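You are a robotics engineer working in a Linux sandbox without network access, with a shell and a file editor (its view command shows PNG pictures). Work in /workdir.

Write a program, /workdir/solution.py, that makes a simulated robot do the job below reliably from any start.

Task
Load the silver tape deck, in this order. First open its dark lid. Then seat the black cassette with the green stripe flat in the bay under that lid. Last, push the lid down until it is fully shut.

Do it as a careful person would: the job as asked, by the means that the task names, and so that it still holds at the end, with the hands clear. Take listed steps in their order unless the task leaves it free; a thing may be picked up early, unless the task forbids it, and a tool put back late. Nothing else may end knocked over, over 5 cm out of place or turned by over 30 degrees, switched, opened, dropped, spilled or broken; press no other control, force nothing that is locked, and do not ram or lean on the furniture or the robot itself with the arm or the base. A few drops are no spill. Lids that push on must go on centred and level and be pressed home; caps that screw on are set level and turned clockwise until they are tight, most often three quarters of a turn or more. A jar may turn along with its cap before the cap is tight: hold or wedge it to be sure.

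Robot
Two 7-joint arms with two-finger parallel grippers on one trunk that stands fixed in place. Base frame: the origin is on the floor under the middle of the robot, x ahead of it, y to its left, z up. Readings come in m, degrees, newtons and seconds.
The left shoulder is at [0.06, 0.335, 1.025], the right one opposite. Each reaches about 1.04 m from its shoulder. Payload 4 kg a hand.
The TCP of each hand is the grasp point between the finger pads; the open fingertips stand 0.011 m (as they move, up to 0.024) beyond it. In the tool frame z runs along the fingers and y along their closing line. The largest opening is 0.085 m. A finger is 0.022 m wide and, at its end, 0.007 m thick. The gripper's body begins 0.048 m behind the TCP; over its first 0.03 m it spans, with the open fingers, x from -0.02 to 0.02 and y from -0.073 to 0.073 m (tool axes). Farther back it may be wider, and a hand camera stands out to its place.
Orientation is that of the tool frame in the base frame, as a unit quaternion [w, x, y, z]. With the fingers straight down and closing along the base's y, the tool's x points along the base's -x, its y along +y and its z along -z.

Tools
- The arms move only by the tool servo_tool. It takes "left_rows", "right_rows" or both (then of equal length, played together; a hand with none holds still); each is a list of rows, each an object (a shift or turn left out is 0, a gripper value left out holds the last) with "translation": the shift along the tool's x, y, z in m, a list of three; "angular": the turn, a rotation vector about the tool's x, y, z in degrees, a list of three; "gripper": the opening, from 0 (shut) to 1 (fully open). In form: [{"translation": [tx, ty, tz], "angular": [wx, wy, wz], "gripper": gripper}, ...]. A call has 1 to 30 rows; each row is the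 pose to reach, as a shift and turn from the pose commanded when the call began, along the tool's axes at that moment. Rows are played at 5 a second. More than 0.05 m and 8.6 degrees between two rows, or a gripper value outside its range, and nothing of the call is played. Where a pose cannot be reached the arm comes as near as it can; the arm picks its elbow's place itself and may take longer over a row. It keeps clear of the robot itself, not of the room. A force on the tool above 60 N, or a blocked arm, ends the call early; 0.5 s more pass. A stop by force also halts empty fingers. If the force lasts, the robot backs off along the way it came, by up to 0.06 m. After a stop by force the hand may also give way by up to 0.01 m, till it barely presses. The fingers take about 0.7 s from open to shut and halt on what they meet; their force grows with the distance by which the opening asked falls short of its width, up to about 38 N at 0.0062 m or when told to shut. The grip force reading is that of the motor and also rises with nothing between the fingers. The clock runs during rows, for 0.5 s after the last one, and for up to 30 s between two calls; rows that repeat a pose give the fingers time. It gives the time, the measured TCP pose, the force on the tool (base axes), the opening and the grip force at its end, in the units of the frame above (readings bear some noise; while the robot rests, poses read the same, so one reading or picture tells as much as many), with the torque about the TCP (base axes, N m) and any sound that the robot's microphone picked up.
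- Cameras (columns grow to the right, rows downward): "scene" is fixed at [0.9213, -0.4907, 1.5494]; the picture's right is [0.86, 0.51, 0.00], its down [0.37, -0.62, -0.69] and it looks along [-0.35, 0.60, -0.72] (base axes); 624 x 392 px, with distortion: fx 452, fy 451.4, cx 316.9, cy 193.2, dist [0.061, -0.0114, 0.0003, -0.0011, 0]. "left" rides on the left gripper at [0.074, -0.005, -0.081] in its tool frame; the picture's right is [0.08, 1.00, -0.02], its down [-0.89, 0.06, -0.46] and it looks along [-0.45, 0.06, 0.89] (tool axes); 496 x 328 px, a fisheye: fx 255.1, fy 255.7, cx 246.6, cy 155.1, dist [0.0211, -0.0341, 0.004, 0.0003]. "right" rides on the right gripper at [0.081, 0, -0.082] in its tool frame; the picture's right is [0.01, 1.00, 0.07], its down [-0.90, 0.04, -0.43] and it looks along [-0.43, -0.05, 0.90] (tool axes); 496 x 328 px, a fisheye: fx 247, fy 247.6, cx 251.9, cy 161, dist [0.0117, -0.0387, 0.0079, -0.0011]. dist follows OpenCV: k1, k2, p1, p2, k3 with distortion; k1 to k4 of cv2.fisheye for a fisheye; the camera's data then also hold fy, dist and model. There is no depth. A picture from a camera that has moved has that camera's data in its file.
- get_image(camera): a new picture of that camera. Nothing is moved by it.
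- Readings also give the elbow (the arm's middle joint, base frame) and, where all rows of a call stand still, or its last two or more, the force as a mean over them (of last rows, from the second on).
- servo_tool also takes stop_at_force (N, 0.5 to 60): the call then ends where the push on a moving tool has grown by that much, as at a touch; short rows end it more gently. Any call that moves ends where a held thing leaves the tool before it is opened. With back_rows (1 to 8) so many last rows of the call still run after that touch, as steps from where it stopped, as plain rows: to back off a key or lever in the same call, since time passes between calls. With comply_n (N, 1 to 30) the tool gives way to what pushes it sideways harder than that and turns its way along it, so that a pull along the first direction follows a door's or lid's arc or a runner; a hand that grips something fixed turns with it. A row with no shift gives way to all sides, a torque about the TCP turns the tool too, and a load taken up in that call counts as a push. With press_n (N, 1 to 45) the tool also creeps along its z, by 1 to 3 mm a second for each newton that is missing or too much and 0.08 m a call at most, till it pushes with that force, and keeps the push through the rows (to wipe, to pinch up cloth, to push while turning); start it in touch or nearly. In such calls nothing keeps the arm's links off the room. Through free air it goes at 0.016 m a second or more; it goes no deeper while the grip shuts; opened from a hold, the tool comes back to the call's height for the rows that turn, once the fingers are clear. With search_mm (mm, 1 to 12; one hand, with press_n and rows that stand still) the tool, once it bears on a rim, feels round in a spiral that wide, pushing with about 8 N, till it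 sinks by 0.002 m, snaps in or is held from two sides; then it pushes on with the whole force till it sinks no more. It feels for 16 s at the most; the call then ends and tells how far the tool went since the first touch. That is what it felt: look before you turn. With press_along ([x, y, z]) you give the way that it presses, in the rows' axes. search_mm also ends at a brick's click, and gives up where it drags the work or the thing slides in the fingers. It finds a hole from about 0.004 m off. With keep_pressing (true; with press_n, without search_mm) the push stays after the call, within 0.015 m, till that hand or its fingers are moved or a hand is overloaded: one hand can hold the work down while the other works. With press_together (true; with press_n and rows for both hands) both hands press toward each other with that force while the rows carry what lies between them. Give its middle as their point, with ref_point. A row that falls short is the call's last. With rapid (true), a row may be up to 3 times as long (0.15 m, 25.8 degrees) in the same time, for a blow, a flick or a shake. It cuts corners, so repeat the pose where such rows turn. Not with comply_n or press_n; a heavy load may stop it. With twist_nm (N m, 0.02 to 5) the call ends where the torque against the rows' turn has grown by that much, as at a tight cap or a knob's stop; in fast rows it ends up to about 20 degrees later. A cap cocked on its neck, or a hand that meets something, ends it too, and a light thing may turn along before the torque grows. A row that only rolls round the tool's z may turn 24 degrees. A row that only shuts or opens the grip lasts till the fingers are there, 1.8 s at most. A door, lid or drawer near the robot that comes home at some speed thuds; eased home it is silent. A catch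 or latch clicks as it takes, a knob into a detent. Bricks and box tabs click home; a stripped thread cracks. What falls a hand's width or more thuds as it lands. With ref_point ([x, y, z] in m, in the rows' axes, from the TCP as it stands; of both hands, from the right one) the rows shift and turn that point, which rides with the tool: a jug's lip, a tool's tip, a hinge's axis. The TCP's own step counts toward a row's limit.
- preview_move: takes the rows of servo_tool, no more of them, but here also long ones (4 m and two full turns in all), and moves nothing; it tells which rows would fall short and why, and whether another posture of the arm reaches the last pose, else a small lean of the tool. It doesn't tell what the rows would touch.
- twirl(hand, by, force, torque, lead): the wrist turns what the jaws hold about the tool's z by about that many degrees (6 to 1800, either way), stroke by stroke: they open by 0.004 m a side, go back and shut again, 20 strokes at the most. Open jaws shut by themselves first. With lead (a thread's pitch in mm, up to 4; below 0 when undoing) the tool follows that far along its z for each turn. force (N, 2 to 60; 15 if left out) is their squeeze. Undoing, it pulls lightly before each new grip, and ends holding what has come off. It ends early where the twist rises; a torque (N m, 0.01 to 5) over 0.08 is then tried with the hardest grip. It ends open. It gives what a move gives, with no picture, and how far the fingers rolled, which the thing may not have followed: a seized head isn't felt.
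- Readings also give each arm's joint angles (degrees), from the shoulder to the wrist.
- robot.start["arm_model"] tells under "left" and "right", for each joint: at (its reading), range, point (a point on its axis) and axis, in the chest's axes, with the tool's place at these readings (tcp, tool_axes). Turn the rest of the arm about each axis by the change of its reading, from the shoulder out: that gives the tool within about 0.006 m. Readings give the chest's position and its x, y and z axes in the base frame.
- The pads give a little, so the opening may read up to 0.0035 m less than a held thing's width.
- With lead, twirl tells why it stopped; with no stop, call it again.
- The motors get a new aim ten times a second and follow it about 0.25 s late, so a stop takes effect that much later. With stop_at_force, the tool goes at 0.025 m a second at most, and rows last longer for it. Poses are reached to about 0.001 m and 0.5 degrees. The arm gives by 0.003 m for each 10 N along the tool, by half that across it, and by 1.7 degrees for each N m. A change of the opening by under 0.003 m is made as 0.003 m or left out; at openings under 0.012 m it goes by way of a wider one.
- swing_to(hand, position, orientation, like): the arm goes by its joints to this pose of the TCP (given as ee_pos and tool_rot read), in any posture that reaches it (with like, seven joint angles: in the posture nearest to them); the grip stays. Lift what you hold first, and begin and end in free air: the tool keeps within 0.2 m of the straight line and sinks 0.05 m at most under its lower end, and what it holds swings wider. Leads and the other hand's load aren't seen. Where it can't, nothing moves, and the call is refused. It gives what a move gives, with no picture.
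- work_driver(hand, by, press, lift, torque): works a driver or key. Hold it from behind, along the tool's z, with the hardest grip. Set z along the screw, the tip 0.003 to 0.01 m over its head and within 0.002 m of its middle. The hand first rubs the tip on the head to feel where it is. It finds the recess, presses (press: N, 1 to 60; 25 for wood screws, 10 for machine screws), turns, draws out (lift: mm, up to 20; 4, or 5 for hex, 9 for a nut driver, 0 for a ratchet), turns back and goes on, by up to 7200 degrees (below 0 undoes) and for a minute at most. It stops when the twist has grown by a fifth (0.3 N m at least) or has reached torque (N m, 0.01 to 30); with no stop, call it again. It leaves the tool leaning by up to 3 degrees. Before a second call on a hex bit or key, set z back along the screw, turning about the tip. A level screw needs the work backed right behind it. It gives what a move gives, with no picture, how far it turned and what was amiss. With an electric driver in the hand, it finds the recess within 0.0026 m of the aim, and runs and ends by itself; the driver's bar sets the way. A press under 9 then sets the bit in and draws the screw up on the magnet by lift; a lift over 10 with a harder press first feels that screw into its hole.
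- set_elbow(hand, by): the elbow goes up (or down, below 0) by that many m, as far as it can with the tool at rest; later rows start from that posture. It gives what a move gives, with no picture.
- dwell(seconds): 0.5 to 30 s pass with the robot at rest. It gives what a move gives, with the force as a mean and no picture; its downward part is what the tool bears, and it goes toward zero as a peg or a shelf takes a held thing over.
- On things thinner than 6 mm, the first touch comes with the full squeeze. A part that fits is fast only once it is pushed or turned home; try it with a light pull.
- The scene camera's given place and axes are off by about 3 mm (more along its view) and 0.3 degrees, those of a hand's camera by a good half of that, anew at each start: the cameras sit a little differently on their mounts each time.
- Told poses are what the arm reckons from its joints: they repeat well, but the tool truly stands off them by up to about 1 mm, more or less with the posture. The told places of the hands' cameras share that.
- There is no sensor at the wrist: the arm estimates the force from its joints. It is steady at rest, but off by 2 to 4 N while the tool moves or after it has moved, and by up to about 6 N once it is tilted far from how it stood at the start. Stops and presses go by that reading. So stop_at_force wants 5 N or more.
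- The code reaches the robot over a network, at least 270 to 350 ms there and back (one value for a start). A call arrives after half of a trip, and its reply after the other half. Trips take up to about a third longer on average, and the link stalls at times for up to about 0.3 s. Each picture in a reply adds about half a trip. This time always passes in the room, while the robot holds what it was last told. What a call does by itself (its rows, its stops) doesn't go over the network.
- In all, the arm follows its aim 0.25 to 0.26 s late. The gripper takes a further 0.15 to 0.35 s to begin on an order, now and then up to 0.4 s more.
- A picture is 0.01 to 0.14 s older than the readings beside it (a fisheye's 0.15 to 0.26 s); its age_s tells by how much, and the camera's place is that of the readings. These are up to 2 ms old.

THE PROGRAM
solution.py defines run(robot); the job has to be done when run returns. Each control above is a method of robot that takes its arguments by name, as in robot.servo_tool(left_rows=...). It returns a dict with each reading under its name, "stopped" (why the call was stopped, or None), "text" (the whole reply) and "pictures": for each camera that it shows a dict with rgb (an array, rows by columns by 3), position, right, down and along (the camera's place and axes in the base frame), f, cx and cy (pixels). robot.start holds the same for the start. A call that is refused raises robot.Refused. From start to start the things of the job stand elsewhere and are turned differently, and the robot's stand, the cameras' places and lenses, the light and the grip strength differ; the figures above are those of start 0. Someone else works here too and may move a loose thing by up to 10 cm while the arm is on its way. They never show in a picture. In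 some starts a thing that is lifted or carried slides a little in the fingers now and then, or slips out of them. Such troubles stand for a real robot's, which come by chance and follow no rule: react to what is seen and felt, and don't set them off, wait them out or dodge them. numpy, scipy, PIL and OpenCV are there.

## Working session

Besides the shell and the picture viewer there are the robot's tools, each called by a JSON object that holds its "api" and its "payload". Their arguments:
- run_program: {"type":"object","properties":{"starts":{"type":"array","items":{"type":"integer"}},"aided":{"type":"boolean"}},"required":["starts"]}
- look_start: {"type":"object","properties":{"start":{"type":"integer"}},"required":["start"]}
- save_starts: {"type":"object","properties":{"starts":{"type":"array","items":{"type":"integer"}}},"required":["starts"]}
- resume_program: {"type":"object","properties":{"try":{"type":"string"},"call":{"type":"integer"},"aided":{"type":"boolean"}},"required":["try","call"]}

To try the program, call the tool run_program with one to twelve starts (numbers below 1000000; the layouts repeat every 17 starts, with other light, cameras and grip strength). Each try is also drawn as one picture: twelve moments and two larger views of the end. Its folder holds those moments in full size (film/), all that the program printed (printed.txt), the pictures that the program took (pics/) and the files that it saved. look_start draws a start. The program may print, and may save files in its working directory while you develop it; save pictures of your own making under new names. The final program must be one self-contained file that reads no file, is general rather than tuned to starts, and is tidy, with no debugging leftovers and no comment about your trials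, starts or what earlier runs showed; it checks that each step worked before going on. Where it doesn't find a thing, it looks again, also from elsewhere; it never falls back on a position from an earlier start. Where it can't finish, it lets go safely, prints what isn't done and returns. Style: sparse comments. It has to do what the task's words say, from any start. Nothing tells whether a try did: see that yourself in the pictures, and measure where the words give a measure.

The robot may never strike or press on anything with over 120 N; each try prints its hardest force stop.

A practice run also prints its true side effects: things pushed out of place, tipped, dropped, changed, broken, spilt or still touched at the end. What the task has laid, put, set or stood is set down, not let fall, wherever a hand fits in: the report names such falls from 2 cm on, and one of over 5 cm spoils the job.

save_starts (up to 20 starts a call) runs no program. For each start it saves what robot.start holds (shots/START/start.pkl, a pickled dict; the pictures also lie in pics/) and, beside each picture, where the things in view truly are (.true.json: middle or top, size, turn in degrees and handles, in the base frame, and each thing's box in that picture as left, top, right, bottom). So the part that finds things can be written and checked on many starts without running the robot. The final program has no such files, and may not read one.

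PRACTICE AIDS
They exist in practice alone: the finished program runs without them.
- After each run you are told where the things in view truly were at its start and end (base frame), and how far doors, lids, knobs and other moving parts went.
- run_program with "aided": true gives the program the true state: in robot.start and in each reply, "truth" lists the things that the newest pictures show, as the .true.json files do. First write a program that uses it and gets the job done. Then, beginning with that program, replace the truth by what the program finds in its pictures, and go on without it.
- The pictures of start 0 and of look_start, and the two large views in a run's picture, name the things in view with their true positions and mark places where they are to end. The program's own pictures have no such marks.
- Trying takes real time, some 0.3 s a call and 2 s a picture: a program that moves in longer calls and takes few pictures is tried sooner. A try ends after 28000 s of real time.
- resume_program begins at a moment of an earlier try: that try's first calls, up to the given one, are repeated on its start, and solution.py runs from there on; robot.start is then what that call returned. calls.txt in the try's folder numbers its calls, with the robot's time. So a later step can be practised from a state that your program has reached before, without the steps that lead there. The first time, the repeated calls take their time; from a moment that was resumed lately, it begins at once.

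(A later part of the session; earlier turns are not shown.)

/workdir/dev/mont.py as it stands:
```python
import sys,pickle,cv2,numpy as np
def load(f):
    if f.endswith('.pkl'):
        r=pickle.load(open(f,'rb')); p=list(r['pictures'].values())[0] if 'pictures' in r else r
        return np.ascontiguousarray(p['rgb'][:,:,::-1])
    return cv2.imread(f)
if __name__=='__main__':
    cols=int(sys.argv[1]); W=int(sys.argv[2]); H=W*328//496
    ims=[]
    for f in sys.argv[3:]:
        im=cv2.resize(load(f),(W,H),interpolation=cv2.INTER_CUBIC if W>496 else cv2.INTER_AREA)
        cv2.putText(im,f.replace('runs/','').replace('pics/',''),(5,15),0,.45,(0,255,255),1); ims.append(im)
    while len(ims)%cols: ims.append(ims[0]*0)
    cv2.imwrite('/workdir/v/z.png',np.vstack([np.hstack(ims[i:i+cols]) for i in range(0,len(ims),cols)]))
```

{"api": "run_program", "payload": {"starts": [2,4,5,6], "aided": true}}

```text
start 2: the program ran to its end; ended at 59 s after 33 calls; force stops 0; side effects: none; picture: runs/008_start2/film.png
truly, at the start (base frame, m): tape deck lid middle [0.856, -0.029, 0.868], turned to -0.0 degrees (shut 0.0, open 100.0); cassette tape middle [0.605, 0.074, 0.811], turned -21.0 degrees; tape deck bay top [0.859, -0.029, 0.849], turned -85.0 degrees; tumbler middle [0.613, -0.287, 0.851], turned -59.0 degrees; cassette tape middle [0.643, -0.118, 0.811], turned -93.0 degrees; tape deck stop key middle [0.773, -0.091, 0.853], slid to -0.0 (shut 0.0, open 0.003); tape deck fast forward key middle [0.77, -0.055, 0.853], slid to -0.0 (shut 0.0, open 0.003); tape deck play key middle [0.767, -0.019, 0.853], slid to -0.0 (shut 0.0, open 0.003); tape deck rewind key middle [0.764, 0.017, 0.853], slid to -0.0 (shut 0.0, open 0.003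); tumbler middle [0.751, -0.323, 0.851], turned 31.0 degrees
truly, at the end (base frame, m): tape deck lid middle [0.915, -0.024, 0.92], turned to 97.7 degrees (shut 0.0, open 100.0); cassette tape middle [0.692, 0.104, 0.811], turned -21.0 degrees; tape deck bay top [0.859, -0.029, 0.849], turned -85.0 degrees; tape deck rewind key middle [0.763, 0.017, 0.853], slid to -0.0 (shut 0.0, open 0.003); record player stop key middle [0.743, 0.212, 0.872], slid to -0.0 (shut 0.0, open 0.002); tape deck play key middle [0.767, -0.019, 0.853], slid to -0.0 (shut 0.0, open 0.003); yellow label record middle [0.607, 0.24, 0.806], turned 2.0 degrees; record player start key middle [0.739, 0.262, 0.872], slid to -0.0 (shut 0.0, open 0.002); tape deck fast forward key middle [0.77, -0.055, 0.853], slid to -0.0 (shut 0.0, open 0.003); tape deck stop key middle [0.773, -0.091, 0.853], slid to -0.0 (shut 0.0, open 0.003); cassette tape middle [0.643, -0.118, 0.811], turned -93.0 degrees; tape deck middle [0.876, -0.028, 0.835], turned -85.0 degrees; archive bench slide top drawer middle [0.743, -0.059, 0.679], slid to 0.0 (shut 0.0, open 0.368); record player tone arm middle [0.9, 0.251, 0.909], turned to -0.0 degrees (shut 0.0, open 4.0); record player arm pivot middle [0.952, 0.255, 0.899], turned to 0.0 degrees (shut 0.0, open 50.0); record player middle [0.852, 0.372, 0.848], turned -85.0 degrees
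truly, parts that move: tape deck lid turns from 0 (shut) to 100 (open) degrees: -0 at the start, -0 to 97.7 on the way, 97.7 at the end; tape deck stop key slides from 0 (shut) to 3 (open) mm: -0 at the start, -0 to -0 on the way, -0 at the end; tape deck fast forward key slides from 0 (shut) to 3 (open) mm: -0 at the start, -0 to -0 on the way, -0 at the end; tape deck play key slides from 0 (shut) to 3 (open) mm: -0 at the start, -0 to -0 on the way, -0 at the end; tape deck rewind key slides from 0 (shut) to 3 (open) mm: -0 at the start, -0 to -0 on the way, -0 at the end; record player stop key slides from 0 (shut) to 2 (open) mm: -0 at the start, -0 to -0 on the way, -0 at the end; archive bench slide top drawer slides from 0 (shut) to 368 (open) mm: 0 at the start, 0 to 0 on the way, 0 at the end; slide scanner power switch slides from 0 (shut) to 14 (open) mm: 0 at the start, 0 to 0 on the way, 0 at the end
8 -0.13] F [-1.   1.3 -2. ] w 0.0851 ff 0.1 q [36.2, 74.8, -15.6, 2.4, 19.6, 96.3, 122.8] stop None None
   NOTE right hand out of reach, approached as far as the arm can : row 1 (row 1: joint 4 at its end (1 is at the shoulder); short by 0.018 m and 2.0 degrees)
STOP t 47.9 pos [0.6737 0.096  0.8922] err [-18.3  -8.   68.2] rerr [ 0.42 -7.19 -0.02] F [-0.7  0.3 -0.7] w 0.0759 ff 0.1 q [36.1, 75.6, -14.6, 2.3, 18.5, 96.1, 122.9] stop None None
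   NOTE right hand out of reach, approached as far as the arm can : row 7 (row 7: joint 4 at its end (1 is at the shoulder); short by 0.003 m and 1.0 degrees)
STOP t 50.9 pos [0.6738 0.0965 0.8798] err [-13.9769  -5.6538  45.1122] rerr [ 0.45 -4.85  0.01] F [-0.9  0.7 -0.8] w 0.0766 ff 0.1 q [36.0, 76.6, -5.1, 1.6, 8.5, 96.1, 123.3] stop None None
touch t 50.9 pos [0.6738 0.0965 0.8798] err [0. 0. 0.] rerr [0. 0. 0.] F [-0.9  0.7 -0.8] w 0.0766 ff 0.1 q [36.0, 76.6, -5.1, 1.6, 8.5, 96.1, 123.3] stop None None
[0.805, 0.817] 0.8655727832706606
   NOTE right hand out of reach, approached as far as the arm can : row 1 (row 1: joint 4 at its end (1 is at the shoulder); short by 0.021 m and 7.0 degrees)
STOP t 51.9 pos [0.6743 0.0961 0.88  ] err [-17.7     -7.9     -7.6022] rerr [ 0.68 -6.42 -0.11] F [-1.6 -0.2 -1.1] w 0.0759 ff 0.1 q [35.9, 76.4, -5.2, 2.2, 8.4, 95.8, 123.3] stop None None
grip t 54.0 pos [0.6743 0.0961 0.8799] err [ 0.   0.  -0.1] rerr [0. 0. 0.] F [-1.5 -0.3 -1.1] w 0.0 ff 49.4 q [35.9, 76.4, -5.2, 2.2, 8.4, 95.8, 123.3] stop None None
   NOTE right hand out of reach, approached as far as the arm can : row 1 (row 1: joint 4 at its end (1 is at the shoulder); short by 0.019 m and 0.0 degrees)
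STOP t 56.4 pos [0.6785 0.0974 0.873 ] err [-13.5  -6.6  12. ] rerr [ 0.12 -0.61 -0.02] F [-0.8  0.7 -0.6] w 0.0 ff 49.4 q [35.9, 76.9, -4.2, 2.2, 7.7, 94.7, 123.3] stop None None
lift t 56.4 pos [0.6785 0.0974 0.873 ] err [0. 0. 0.] rerr [0. 0. 0.] F [-0.8  0.7 -0.6] w 0.0 ff 49.4 q [35.9, 76.9, -4.2, 2.2, 7.7, 94.7, 123.3] stop None None
   NOTE right hand out of reach, approached as far as the arm can : row 1 (row 1: joint 4 at its end (1 is at the shoulder); short by 0.015 m and 3.0 degrees)
STOP t 57.5 pos [0.6785 0.0975 0.8745] err [-13.5  -6.5 -26.5] rerr [ 0.89 -7.16 -0.13] F [-2.   0.  -1.1] w 0.0 ff 48.4 q [35.9, 76.6, -4.2, 2.6, 7.7, 94.5, 123.3] stop None None
SLIP
   LID 97.7 [0.908, -0.025, 0.868]
   CAS [0.692, 0.104, 0.811] -21.0 0 [0.805, 0.817]
   CAS [0.643, -0.118, 0.811] -93.0 0 [0.805, 0.817]

start 4: the program ran to its end; ended at 50 s after 29 calls; force stops 0; side effects: none; picture: runs/008_start4/film.png
truly, at the start (base frame, m): tape deck lid middle [0.87, -0.148, 0.858], turned to -0.0 degrees (shut 0.0, open 100.0); cassette tape middle [0.61, 0.017, 0.802], turned 21.0 degrees; tape deck bay top [0.873, -0.148, 0.84], turned -94.0 degrees; yellow label record middle [0.663, 0.155, 0.797], turned -6.0 degrees; straw goat middle [0.67, -0.393, 0.862], turned -40.0 degrees; record player stop key middle [0.794, 0.107, 0.862], slid to -0.0 (shut 0.0, open 0.002); record player start key middle [0.797, 0.157, 0.862], slid to -0.0 (shut 0.0, open 0.002); cassette tape middle [0.646, -0.204, 0.802], turned -102.0 degrees; red label record middle [0.676, 0.365, 0.797], turned 25.0 degrees
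truly, at the end (base frame, m): tape deck lid middle [0.929, -0.152, 0.91], turned to 98.1 degrees (shut 0.0, open 100.0); cassette tape middle [0.61, 0.017, 0.802], turned 21.0 degrees; tape deck bay top [0.872, -0.149, 0.84], turned -93.0 degrees; tape deck rewind key middle [0.785, -0.09, 0.843], slid to -0.0 (shut 0.0, open 0.003); tape deck play key middle [0.783, -0.126, 0.843], slid to -0.0 (shut 0.0, open 0.003); tape deck fast forward key middle [0.781, -0.162, 0.843], slid to -0.0 (shut 0.0, open 0.003); tape deck stop key middle [0.778, -0.197, 0.843], slid to -0.0 (shut 0.0, open 0.003); cassette tape middle [0.646, -0.204, 0.802], turned -102.0 degrees; record player stop key middle [0.794, 0.107, 0.862], slid to -0.0 (shut 0.0, open 0.002); tape deck middle [0.889, -0.15, 0.826], turned -93.0 degrees; archive bench slide top drawer middle [0.754, -0.161, 0.669], slid to 0.0 (shut 0.0, open 0.368); record player start key middle [0.797, 0.157, 0.862], slid to -0.0 (shut 0.0, open 0.002); yellow label record middle [0.663, 0.155, 0.797], turned -6.0 degrees; straw goat middle [0.67, -0.393, 0.862], turned -40.0 degrees; record player tone arm middle [0.955, 0.122, 0.899], turned to -0.0 degrees (shut 0.0, open 4.0); slide scanner power switch middle [0.839, -0.417, 0.856], slid to 0.0 (shut 0.0, open 0.014)
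truly, parts that move: tape deck lid turns from 0 (shut) to 100 (open) degrees: -0 at the start, -0 to 98.1 on the way, 98.1 at the end; record player stop key slides from 0 (shut) to 2 (open) mm: -0 at the start, -0 to -0 on the way, -0 at the end; record player start key slides from 0 (shut) to 2 (open) mm: -0 at the start, -0 to -0 on the way, -0 at the end; tape deck fast forward key slides from 0 (shut) to 3 (open) mm: -0 at the start, -0 to -0 on the way, -0 at the end; tape deck play key slides from 0 (shut) to 3 (open) mm: -0 at the start, -0 to -0 on the way, -0 at the end; tape deck stop key slides from 0 (shut) to 3 (open) mm: -0 at the start, -0 to -0 on the way, -0 at the end; tape deck rewind key slides from 0 (shut) to 3 (open) mm: -0 at the start, -0 to -0 on the way, -0 at the end; archive bench slide top drawer slides from 0 (shut) to 368 (open) mm: 0 at the start, 0 to 0 on the way, 0 at the end
 q [175.2, -71.3, 90.8, 65.6, 92.3, 88.5, 11.5] stop None None
   NOTE right hand out of reach, approached as far as the arm can : row 1 (row 1: joint 1 at its end (1 is at the shoulder); short by 0.022 m and 6.0 degrees)
STOP t 41.7 pos [ 0.7129 -0.0875  0.92  ] err [ 102.9 -104.5  105. ] rerr [-11.64 -18.87  50.17] F [1.9 0.5 1.3] w 0.0759 ff 0.0 q [175.3, -71.3, 90.9, 65.8, 92.3, 88.6, 10.8] stop None None
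   NOTE right hand out of reach, approached as far as the arm can : row 2 (row 2: joint 1 at its end (1 is at the shoulder); short by 0.003 m and 0.0 degrees)
STOP t 43.0 pos [ 0.7119 -0.088   0.9191] err [ 32.1935 -34.2097  35.089 ] rerr [-3.86 -6.05 15.75] F [ 1.2 -0.7  1.9] w 0.0759 ff 0.1 q [175.3, -71.3, 91.1, 66.0, 92.4, 88.6, 10.1] stop None None
touch t 43.0 pos [ 0.7119 -0.088   0.9191] err [0. 0. 0.] rerr [0. 0. 0.] F [ 1.2 -0.7  1.9] w 0.0759 ff 0.1 q [175.3, -71.3, 91.1, 66.0, 92.4, 88.6, 10.1] stop None None
[0.796, 0.808] 0.9046316157848195
   NOTE right hand out of reach, approached as far as the arm can : row 1 (row 1: joint 1 at its end (1 is at the shoulder); short by 0.018 m and 6.0 degrees)
STOP t 44.1 pos [ 0.712  -0.0879  0.9192] err [ 102.    -104.9     -7.461] rerr [-11.13 -18.27  49.15] F [1.3 0.  1.1] w 0.0759 ff 0.0 q [175.4, -71.4, 90.9, 65.1, 91.8, 88.9, 10.3] stop None None
grip t 46.2 pos [ 0.712  -0.088   0.9191] err [ 0.  -0.1 -0.1] rerr [0. 0. 0.] F [1.4 0.  1.1] w 0.0 ff 45.5 q [175.4, -71.4, 90.9, 65.2, 91.9, 88.9, 10.3] stop None None
   NOTE right hand out of reach, approached as far as the arm can : row 1 (row 1: joint 1 at its end (1 is at the shoulder); short by 0.023 m and 0.0 degrees)
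STOP t 47.7 pos [ 0.7088 -0.0865  0.918 ] err [  98.8 -103.5   66. ] rerr [-0.01 -0.33 -0.25] F [0.9 0.2 1.4] w 0.0 ff 44.7 q [175.2, -71.4, 91.0, 66.4, 92.1, 88.7, 9.0] stop None None
lift t 47.7 pos [ 0.7088 -0.0865  0.918 ] err [0. 0. 0.] rerr [0. 0. 0.] F [0.9 0.2 1.4] w 0.0 ff 44.7 q [175.2, -71.4, 91.0, 66.4, 92.1, 88.7, 9.0] stop None None
   NOTE right hand out of reach, approached as far as the arm can : row 1 (row 1: joint 1 at its end (1 is at the shoulder); short by 0.021 m and 7.0 degrees)
STOP t 48.8 pos [ 0.709  -0.0864  0.9174] err [  99.  -103.4   25.4] rerr [-11.32 -18.4   48.4 ] F [0.5 0.3 1.4] w 0.0 ff 45.6 q [175.4, -71.4, 91.1, 66.2, 92.1, 88.8, 8.5] stop None None
SLIP
   LID 98.1 [0.921, -0.152, 0.858]
   CAS [0.61, 0.017, 0.802] 21.0 0 [0.796, 0.808]
   CAS [0.646, -0.204, 0.802] -102.0 0 [0.796, 0.808]

start 5: the program ran to its end; ended at 55 s after 30 calls; force stops 0; side effects: none; picture: runs/008_start5/film.png
truly, at the start (base frame, m): tape deck lid middle [0.836, -0.063, 0.872], turned to -0.0 degrees (shut 0.0, open 100.0); cassette tape middle [0.565, 0.022, 0.815], turned -123.0 degrees; tape deck bay top [0.839, -0.062, 0.853], turned -87.0 degrees; yellow label record middle [0.595, 0.214, 0.81], turned 0.0 degrees; record player stop key middle [0.73, 0.182, 0.875], slid to -0.0 (shut 0.0, open 0.002); record player start key middle [0.728, 0.232, 0.875], slid to -0.0 (shut 0.0, open 0.002); cactus middle [0.664, -0.286, 0.89], turned 26.0 degrees; cassette tape middle [0.62, -0.145, 0.815], turned -95.0 degrees; tape deck rewind key middle [0.745, -0.014, 0.856], slid to -0.0 (shut 0.0, open 0.003); red label record middle [0.584, 0.424, 0.81], turned 32.0 degrees; tape deck play key middle [0.747, -0.049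, 0.856], slid to -0.0 (shut 0.0, open 0.003); tape deck stop key middle [0.751, -0.121, 0.856], slid to -0.0 (shut 0.0, open 0.003)
truly, at the end (base frame, m): tape deck lid middle [0.897, -0.06, 0.924], turned to 93.0 degrees (shut 0.0, open 100.0); cassette tape middle [0.617, -0.016, 0.815], turned -111.0 degrees; tape deck bay top [0.845, -0.063, 0.853], turned -86.0 degrees; tape deck play key middle [0.753, -0.052, 0.856], slid to -0.0 (shut 0.0, open 0.003); tape deck rewind key middle [0.751, -0.016, 0.856], slid to -0.0 (shut 0.0, open 0.003); tape deck fast forward key middle [0.756, -0.087, 0.856], slid to -0.0 (shut 0.0, open 0.003); cassette tape middle [0.62, -0.145, 0.815], turned -95.0 degrees; tape deck stop key middle [0.758, -0.123, 0.856], slid to -0.0 (shut 0.0, open 0.003); record player stop key middle [0.73, 0.182, 0.875], slid to -0.0 (shut 0.0, open 0.002); tape deck middle [0.862, -0.062, 0.839], turned -86.0 degrees; cactus middle [0.664, -0.286, 0.89], turned 26.0 degrees; archive bench slide top drawer middle [0.723, -0.089, 0.683], slid to 0.0 (shut 0.0, open 0.368); yellow label record middle [0.595, 0.214, 0.81], turned 0.0 degrees; record player start key middle [0.728, 0.232, 0.875], slid to -0.0 (shut 0.0, open 0.002); slide scanner power switch middle [0.837, -0.333, 0.869], slid to 0.0 (shut 0.0, open 0.014); record player tone arm middle [0.889, 0.216, 0.913], turned to -0.0 degrees (shut 0.0, open 4.0)
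truly, parts that move: tape deck lid turns from 0 (shut) to 100 (open) degrees: -0 at the start, -0 to 93 on the way, 93 at the end; record player stop key slides from 0 (shut) to 2 (open) mm: -0 at the start, -0 to -0 on the way, -0 at the end; record player start key slides from 0 (shut) to 2 (open) mm: -0 at the start, -0 to -0 on the way, -0 at the end; tape deck rewind key slides from 0 (shut) to 3 (open) mm: -0 at the start, -0 to -0 on the way, -0 at the end; tape deck play key slides from 0 (shut) to 3 (open) mm: -0 at the start, -0 to -0 on the way, -0 at the end; tape deck stop key slides from 0 (shut) to 3 (open) mm: -0 at the start, -0 to -0 on the way, -0 at the end; tape deck fast forward key slides from 0 (shut) to 3 (open) mm: -0 at the start, -0 to -0 on the way, -0 at the end; archive bench slide top drawer slides from 0 (shut) to 368 (open) mm: 0 at the start, 0 to 0 on the way, 0 at the end
 t 20.8 pos [ 0.7677 -0.0672  0.8837] err [-0.5801 -0.0168  0.3032] rerr [ 0.26  0.02 -0.27] F [0.8 2.9 1.6] w 0.04 ff 85.5 q [37.8, 48.8, 20.7, 80.6, 6.8, 13.7, -32.3] stop None None
48 t 24.1 pos [ 0.8014 -0.0666  0.9552] err [-1.4752 -1.4925 -4.0383] rerr [-0.27  0.62 -0.22] F [  0.5   1.  -10.2] w 0.04 ff 85.2 q [32.0, 46.8, 14.2, 67.4, 9.9, 28.3, -29.6] stop None None
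touch t 45.6 pos [0.5651 0.0216 0.8236] err [ 0.1    -0.4     2.1658] rerr [ 0.   -0.   -0.03] F [0.9 1.  2.6] w 0.0759 ff 0.5 q [28.6, 54.1, -13.4, 63.8, 12.2, 63.4, 14.9] stop None None
[0.809, 0.821] 0.8091316157848194
grip t 49.1 pos [0.5651 0.0219 0.8314] err [ 0.1   -0.1    0.239] rerr [-0.05  0.1   0.13] F [ 0.3  1.3 -0.9] w 0.064 ff 94.2 q [28.6, 53.6, -13.6, 63.3, 12.0, 64.5, 15.1] stop None None
lift t 50.9 pos [0.5649 0.0214 0.8651] err [-0.1 -0.6  0.1] rerr [-0.05  0.1  -0.03] F [ 0.8 -0.6 -1.7] w 0.064 ff 93.6 q [28.5, 51.4, -13.9, 61.2, 11.5, 68.7, 15.5] stop None None
   NOTE stopped in row 5 (right hand) : the held thing left the tool; the commanded pose is now the measured one
STOP t 54.1 pos [ 0.6332 -0.0429  0.9219] err [-15.2308  31.4741  -0.1   ] rerr [  2.49   6.62 -12.6 ] F [-0.6  0.9 -0.5] w 0.0361 ff 2.0 q [21.7, 43.7, -16.0, 68.0, 21.2, 59.4, 38.8] stop stopped in row 5 (right hand): the held thing left the tool; the commanded pose is now the measured one None
SLIP
   LID 93.0 [0.894, -0.06, 0.872]
   CAS [0.617, -0.016, 0.815] -111.0 0 [0.809, 0.821]
   CAS [0.62, -0.145, 0.815] -95.0 0 [0.809, 0.821]

start 6: the program ran to its end; ended at 90 s after 53 calls; force stops 0; side effects: none; picture: runs/008_start6/film.png
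truly, at the start (base frame, m): tape deck lid middle [0.857, 0.02, 0.856], turned to -0.0 degrees (shut 0.0, open 100.0); cassette tape middle [0.63, 0.089, 0.799], turned -174.0 degrees; tape deck bay top [0.861, 0.02, 0.837], turned -84.0 degrees; cactus middle [0.698, -0.228, 0.874], turned 163.0 degrees; cassette tape middle [0.647, -0.074, 0.799], turned -92.0 degrees; yellow label record middle [0.602, 0.283, 0.794], turned 4.0 degrees; record player stop key middle [0.739, 0.258, 0.859], slid to -0.0 (shut 0.0, open 0.002); record player start key middle [0.733, 0.308, 0.859], slid to -0.0 (shut 0.0, open 0.002)
truly, at the end (base frame, m): tape deck lid middle [0.857, 0.019, 0.856], turned to -0.0 degrees (shut 0.0, open 100.0); cassette tape middle [0.86, 0.02, 0.843], turned -85.0 degrees; tape deck bay top [0.861, 0.02, 0.837], turned -84.0 degrees; tape deck fast forward key middle [0.772, -0.008, 0.84], slid to -0.0 (shut 0.0, open 0.003); tape deck play key middle [0.768, 0.028, 0.84], slid to -0.0 (shut 0.0, open 0.003); tape deck stop key middle [0.776, -0.044, 0.84], slid to -0.0 (shut 0.0, open 0.003); tape deck rewind key middle [0.764, 0.064, 0.84], slid to -0.0 (shut 0.0, open 0.003); tape deck middle [0.878, 0.022, 0.823], turned -84.0 degrees; cassette tape middle [0.647, -0.074, 0.799], turned -92.0 degrees; lid middle [0.87, -0.165, 0.884], turned -25.0 degrees; pill bottle middle [0.87, -0.165, 0.841], turned -25.0 degrees; archive bench slide top drawer middle [0.746, -0.013, 0.667], slid to 0.0 (shut 0.0, open 0.368); cactus middle [0.698, -0.228, 0.874], turned 163.0 degrees; record player stop key middle [0.739, 0.258, 0.859], slid to -0.0 (shut 0.0, open 0.002); slide scanner power switch middle [0.873, -0.25, 0.853], slid to 0.0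 (shut 0.0, open 0.014); record player start key middle [0.733, 0.308, 0.859], slid to -0.0 (shut 0.0, open 0.002)
truly, parts that move: tape deck lid turns from 0 (shut) to 100 (open) degrees: -0 at the start, -0 to 97 on the way, -0 at the end; record player stop key slides from 0 (shut) to 2 (open) mm: -0 at the start, -0 to -0 on the way, -0 at the end; record player start key slides from 0 (shut) to 2 (open) mm: -0 at the start, -0 to -0 on the way, -0 at the end; tape deck play key slides from 0 (shut) to 3 (open) mm: -0 at the start, -0 to -0 on the way, -0 at the end; tape deck fast forward key slides from 0 (shut) to 3 (open) mm: -0 at the start, -0 to -0 on the way, -0 at the end; tape deck rewind key slides from 0 (shut) to 3 (open) mm: -0 at the start, -0 to -0 on the way, -0 at the end; tape deck stop key slides from 0 (shut) to 3 (open) mm: -0 at the start, -0 to -0 on the way, -0 at the end; archive bench slide top drawer slides from 0 (shut) to 368 (open) mm: 0 at the start, 0 to 0 on the way, 0 at the end
29.8] stop None None
hover t 55.9 pos [0.8396 0.0172 0.8907] err [-0.0402 -0.7913 -0.5025] rerr [-0.19 -0.08 -0.17] F [-0.5  1.2 -2.3] w 0.064 ff 22.0 q [26.2, 68.4, -9.0, 26.5, 22.9, 57.5, 61.3] stop None None
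   LID 97.0 [0.909, 0.025, 0.856]
   CAS [0.848, 0.018, 0.877] -84.0 31 [0.856, 0.899]
   CAS [0.647, -0.074, 0.799] -92.0 0 [0.793, 0.805]
down t 61.1 pos [0.8448 0.018  0.8768] err [0.1598 0.0087 0.5975] rerr [-0.11 -0.15 -0.15] F [ 0.   1.1 -1.8] w 0.064 ff 21.7 q [26.1, 70.3, -8.9, 24.9, 22.8, 57.1, 61.6] stop None None
   LID 97.0 [0.909, 0.025, 0.856]
   CAS [0.86, 0.02, 0.843] -85.0 0 [0.837, 0.849]
   CAS [0.647, -0.074, 0.799] -92.0 0 [0.793, 0.805]
bay [0.8603 0.0196 0.8433] -83.6598082540901
hook t 73.6 pos [0.9372 0.0287 0.9749] err [0.527  0.6252 0.5521] rerr [ 0.    0.02 -0.14] F [-2.6  0.  -2.1] w 0.0 ff 16.8 q [32.3, 69.5, 24.0, 25.2, 0.6, 35.5, -28.4] stop None None
pull t 76.4 pos [0.8246 0.0158 0.9415] err [0.6452 0.2495 0.443 ] rerr [ 0.1   0.03 -0.08] F [-1.   0.1 -1.2] w 0.0 ff 16.7 q [47.1, 55.1, 32.4, 69.4, 2.9, 10.3, -35.8] stop None None
   LID 38.1 [0.909, 0.025, 0.856]
   CAS [0.86, 0.02, 0.843] -85.0 0 [0.837, 0.849]
   CAS [0.647, -0.074, 0.799] -92.0 0 [0.793, 0.805]
4 t 80.0 pos [0.806  0.0135 0.8929] err [ 0.0032 -0.0552  0.5066] rerr [-0.14 -0.07  0.08] F [-0.6 -1.1  0.2] w 0.0 ff 16.9 q [38.5, 56.7, 19.4, 58.9, 1.5, 29.1, -27.6] stop None None
   LID 4.5 [0.909, 0.025, 0.856]
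   CAS [0.86, 0.02, 0.843] -85.0 0 [0.837, 0.849]
   CAS [0.647, -0.074, 0.799] -92.0 0 [0.793, 0.805]
2 t 82.3 pos [0.8063 0.0138 0.8891] err [0.6178 0.2798 0.0804] rerr [-0.13 -0.18  0.07] F [-0.7 -0.3  0.2] w 0.0 ff 13.5 q [38.5, 57.0, 19.5, 59.0, 1.5, 28.7, -27.7] stop None None
   LID 2.4 [0.909, 0.025, 0.856]
   CAS [0.86, 0.02, 0.843] -85.0 0 [0.837, 0.849]
   CAS [0.647, -0.074, 0.799] -92.0 0 [0.793, 0.805]
0 t 84.5 pos [0.8059 0.0134 0.886 ] err [ 0.4153 -0.0983  0.3632] rerr [-0.14 -0.07  0.08] F [-1.2 -0.8 -0.1] w 0.0 ff 12.2 q [38.6, 57.1, 19.5, 59.3, 1.5, 28.3, -27.8] stop None None
   LID 0.5 [0.909, 0.025, 0.856]
   CAS [0.86, 0.02, 0.843] -85.0 0 [0.837, 0.849]
   CAS [0.647, -0.074, 0.799] -92.0 0 [0.793, 0.805]
-2 t 86.7 pos [0.8061 0.0136 0.8851] err [0.6953 0.1106 2.8509] rerr [-0.12 -0.33  0.08] F [-1.9 -1.2  2.6] w 0.0 ff 11.7 q [38.6, 57.2, 19.6, 59.4, 1.5, 28.0, -27.9] stop None None
   LID -0.0 [0.909, 0.025, 0.856]
   CAS [0.86, 0.02, 0.843] -85.0 0 [0.837, 0.849]
   CAS [0.647, -0.074, 0.799] -92.0 0 [0.793, 0.805]
```

```bash
cd /workdir && for s in 2 4; do head -9 runs/008_start$s/printed.txt | cut -c1-260; echo; done; grep -h -E "^48|MOVED|sound|click" runs/00[78]*/printed.txt | cut -c1-220; python3 -c "
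import pickle
for i in range(34):
    s=pickle.load(open(f'shots/{i}/start.pkl','rb')); 
    if i<17 or i in(21,22): print(i,s['right_joint angles'],s['right_elbow'],s['left_joint angles'])
"; python3 dev/mont.py 3 496 runs/008_start5/{v0,v1,v3,o1,s0}.pkl runs/008_start6/{h4,z0}.pkl $(ls runs/008_start6/pics/*scene.png | tail -2)
```

```text
 t 21.5 pos [ 0.788  -0.0345  0.8793] err [-0.5477  1.2507 -0.0968] rerr [0.2  0.02 0.09] F [-5.4  2.   1.4] w 0.0399 ff 59.9 q [40.6, 53.2, 25.8, 73.2, -10.6, 17.4, -17.6] stop None None
48 t 24.7 pos [ 0.8205 -0.0318  0.9548] err [-2.5654  0.8441 -0.4383] rerr [0.17 0.75 0.09] F [-7.9  2.2 -1.2] w 0.0399 ff 60.0 q [37.4, 52.0, 25.7, 59.2, -9.9, 32.4, -16.5] stop None None
MOVED [0.087 0.03  0.   ] {'name': 'cassette tape', 'centre': [0.692, 0.104, 0.811], 'size': [0.1, 0.064, 0.012], 'yaw': -21.0, 'tilt': 0, 'foot_top_z': [0.805, 0.817]}
   NOTE right hand out of reach, approached as far as the arm can : row 4 (row 4: joint 4 at its end (1 is at the shoulder); short by 0.026 m and 2.0 degrees)
STOP t 44.0 pos [0.6721 0.097  0.9046] err [-19.9  -7.   13.6] rerr [-0.13 -8.25 -0.02] F [-0.6  1.   0. ] w 0.0851 ff 0.1 q [36.5, 74.3, -15.2, 3.0, 20.0, 96.2, 122.4] stop None None
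   NOTE right hand out of reach, approached as far as the arm can : row 1 (row 1: joint 4 at its end (1 is at the shoulder); short by 0.017 m and 2.0 degrees)
STOP t 45.7 pos [0.6734 0.0966 0.901 ] err [-18.6  -7.4  55. ] rerr [ 0.56 -7.68 -0.13] F [-1.   1.3 -2. ] w 0.0851 ff 0.1 q [36.2, 74.8, -15.6, 2.4, 19.6, 96.3, 122.8] stop None None
   NOTE right hand out of reach, approached as far as the arm can : row 1 (row 1: joint 4 at its end (1 is at the shoulder); short by 0.018 m and 2.0 degrees)
STOP t 47.9 pos [0.6737 0.096  0.8922] err [-18.3  -8.   68.2] rerr [ 0.42 -7.19 -0.02] F [-0.7  0.3 -0.7] w 0.0759 ff 0.1 q [36.1, 75.6, -14.6, 2.3, 18.5, 96.1, 122.9] stop None None

 t 20.8 pos [ 0.8022 -0.1441  0.87  ] err [-0.0801 -0.2832  0.6032] rerr [ 0.08 -0.09  0.03] F [-1.6 -1.7  2.7] w 0.04 ff 54.8 q [173.5, -60.3, 129.7, 79.2, 96.8, 47.1, -83.9] stop None None
48 t 23.8 pos [ 0.8349 -0.1461  0.9457] err [-1.9752 -0.2075  0.4617] rerr [-0.34  1.11 -0.39] F [-5.4 -2.3 -1.8] w 0.04 ff 55.5 q [173.9, -59.4, 123.1, 65.5, 85.3, 54.6, -65.0] stop None None
   NOTE right hand out of reach, approached as far as the arm can : row 4 (row 4: joint 1 at its end (1 is at the shoulder); short by 0.005 m and 1.0 degrees)
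STOP t 38.0 pos [ 0.7136 -0.0872  0.9221] err [ 103.6 -104.2   40.1] rerr [-11.92 -18.83  51.32] F [ 0.3 -0.4  1.3] w 0.0853 ff 0.2 q [175.3, -71.2, 90.8, 65.6, 92.5, 88.7, 11.9] stop None None
   NOTE right hand out of reach, approached as far as the arm can : row 1 (row 1: joint 1 at its end (1 is at the shoulder); short by 0.021 m and 6.0 degrees)
STOP t 39.6 pos [ 0.7138 -0.0873  0.9212] err [ 103.8 -104.3   84.2] rerr [-11.53 -18.87  50.75] F [ 1.  -0.9  0.6] w 0.0853 ff 0.0 q [175.2, -71.3, 90.8, 65.6, 92.3, 88.5, 11.5] stop None None
   NOTE right hand out of reach, approached as far as the arm can : row 1 (row 1: joint 1 at its end (1 is at the shoulder); short by 0.022 m and 6.0 degrees)
STOP t 41.7 pos [ 0.7129 -0.0875  0.92  ] err [ 102.9 -104.5  105. ] rerr [-11.64 -18.87  50.17] F [1.9 0.5 1.3] w 0.0759 ff 0.0 q [175.3, -71.3, 90.9, 65.8, 92.3, 88.6, 10.8] stop None None
   NOTE right hand out of reach, approached as far as the arm can : row 2 (row 2: joint 1 at its end (1 is at the shoulder); short by 0.003 m and 0.0 degrees)

48 t 21.5 pos [ 0.861  -0.0858  0.9502] err [-0.4968 -0.5748  0.7048] rerr [-0.27  0.16 -0.26] F [ 0.8 -3.1 -0.4] w 0.04 ff 34.4 q [27.1, 53.9, 14.2, 53.8, 3.9, 33.4, -22.6] stop None None
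48 t 22.4 pos [0.8228 0.0193 0.9529] err [-0.7978 -0.7918  1.4048] rerr [-0.25  0.15 -0.17] F [-2.8  0.5  1.9] w 0.04 ff 23.9 q [37.1, 55.8, 16.5, 49.5, 8.3, 38.5, -33.1] stop None None
48 t 21.0 pos [ 0.8154 -0.1158  0.95  ] err [-1.3318 -0.3841  0.5048] rerr [-0.18  0.39 -0.09] F [-4.9 -0.5 -3.2] w 0.0399 ff 21.1 q [23.3, 47.6, 0.9, 66.2, 34.0, 32.9, -51.4] stop None None
48 t 24.7 pos [ 0.8205 -0.0318  0.9548] err [-2.5654  0.8441 -0.4383] rerr [0.17 0.75 0.09] F [-7.9  2.2 -1.2] w 0.0399 ff 60.0 q [37.4, 52.0, 25.7, 59.2, -9.9, 32.4, -16.5] stop None None
MOVED [0.087 0.03  0.   ] {'name': 'cassette tape', 'centre': [0.692, 0.104, 0.811], 'size': [0.1, 0.064, 0.012], 'yaw': -21.0, 'tilt': 0, 'foot_top_z': [0.805, 0.817]}
48 t 23.8 pos [ 0.8349 -0.1461  0.9457] err [-1.9752 -0.2075  0.4617] rerr [-0.34  1.11 -0.39] F [-5.4 -2.3 -1.8] w 0.04 ff 55.5 q [173.9, -59.4, 123.1, 65.5, 85.3, 54.6, -65.0] stop None None
48 t 24.1 pos [ 0.8014 -0.0666  0.9552] err [-1.4752 -1.4925 -4.0383] rerr [-0.27  0.62 -0.22] F [  0.5   1.  -10.2] w 0.04 ff 85.2 q [32.0, 46.8, 14.2, 67.4, 9.9, 28.3, -29.6] stop None None
48 t 23.4 pos [0.8235 0.0158 0.9442] err [-0.7437  0.2174  0.9617] rerr [ 0.03  0.34 -0.06] F [-2.2 -0.7 -0.8] w 0.04 ff 20.2 q [37.5, 55.6, 20.1, 52.2, 0.2, 35.2, -25.5] stop None None
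0 [-12.4, 16.0, -47.6, 79.3, 11.7, 89.8, 145.9] [0.1671, -0.361, 1.4309] [-1.0, 12.3, -29.2, 81.6, 6.0, 87.6, 152.1]
1 [4.6, 18.5, -32.4, 77.8, 9.8, 86.4, 143.8] [0.1899, -0.326, 1.4249] [29.2, 1.6, -1.0, 78.2, 0.0, 100.1, 149.9]
2 [0.1, 17.3, -35.7, 79.4, 10.0, 86.5, 145.0] [0.1809, -0.336, 1.4281] [33.5, 6.8, -1.1, 72.3, 0.1, 100.9, 145.4]
3 [-36.3, 21.0, -77.3, 86.2, 20.6, 89.0, 139.5] [0.171, -0.4239, 1.4199] [5.5, 18.7, -32.0, 76.0, 9.8, 88.0, 143.5]
4 [128.2, -33.5, 70.8, 88.7, 32.1, 101.6, 126.2] [0.2079, -0.5019, 1.3791] [5.6, 18.1, -30.3, 79.3, 9.1, 85.0, 144.5]
5 [-23.1, 14.5, -56.5, 79.4, 12.1, 92.5, 148.0] [0.149, -0.3771, 1.4331] [7.2, 16.5, -26.6, 76.7, 7.3, 88.4, 146.9]
6 [-6.3, 17.2, -43.1, 77.6, 11.7, 89.6, 144.4] [0.179, -0.3499, 1.4281] [1.2, 7.8, -20.0, 80.9, 2.6, 91.8, 159.0]
7 [118.6, -27.0, 68.4, 81.1, 26.3, 107.5, 136.0] [0.1568, -0.489, 1.4021] [19.8, 34.8, -19.4, 49.5, 10.9, 97.2, 145.3]
8 [36.6, -0.7, 8.1, 79.9, 0.1, 100.7, 151.5] [0.0602, -0.3371, 1.446] [-5.8, 12.1, -34.8, 75.4, 6.9, 94.7, 152.2]
9 [29.1, -0.1, 0.4, 80.2, 0.0, 99.9, 151.2] [0.062, -0.3351, 1.4459] [32.2, 8.7, -4.7, 70.2, 0.6, 101.1, 143.3]
10 [-29.3, 11.8, -57.4, 84.9, 9.8, 88.6, 152.2] [0.126, -0.3771, 1.4378] [7.2, 18.9, -30.5, 74.6, 9.5, 88.9, 143.5]
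11 [-53.0, 24.2, -97.3, 84.6, 24.3, 97.9, 138.5] [0.1508, -0.4711, 1.411] [4.6, 15.8, -29.2, 72.4, 7.6, 93.6, 147.6]
12 [-27.5, 12.0, -56.5, 80.8, 9.9, 92.4, 151.9] [0.129, -0.375, 1.438] [-0.7, 17.7, -38.3, 74.0, 10.8, 91.9, 144.1]
13 [31.3, 3.5, -0.8, 79.2, 0.0, 97.3, 147.8] [0.0851, -0.3209, 1.4451] [1.3, 8.1, -20.4, 80.7, 2.8, 91.7, 158.7]
14 [110.6, -35.4, 74.0, 93.1, 34.1, 96.6, 144.4] [0.1531, -0.55, 1.371] [32.0, 27.5, -10.0, 51.7, 4.7, 101.1, 140.0]
15 [-10.5, 14.4, -43.4, 77.6, 9.9, 91.8, 148.3] [0.1581, -0.3549, 1.433] [-32.1, 16.2, -65.7, 88.6, 14.8, 84.8, 146.0]
16 [-14.9, 9.9, -40.8, 74.9, 6.5, 97.5, 155.4] [0.1239, -0.3541, 1.44] [-9.3, 14.5, -40.9, 85.0, 9.5, 84.0, 148.3]
21 [26.8, 0.4, -2.5, 80.9, 0.1, 98.7, 150.7] [0.0649, -0.3338, 1.4459] [26.8, 8.0, -10.4, 72.7, 1.5, 99.4, 143.1]
22 [-12.8, 13.6, -44.5, 77.7, 9.5, 92.6, 149.5] [0.1508, -0.358, 1.4349] [8.0, 19.9, -29.9, 79.4, 9.8, 83.2, 142.5]
```

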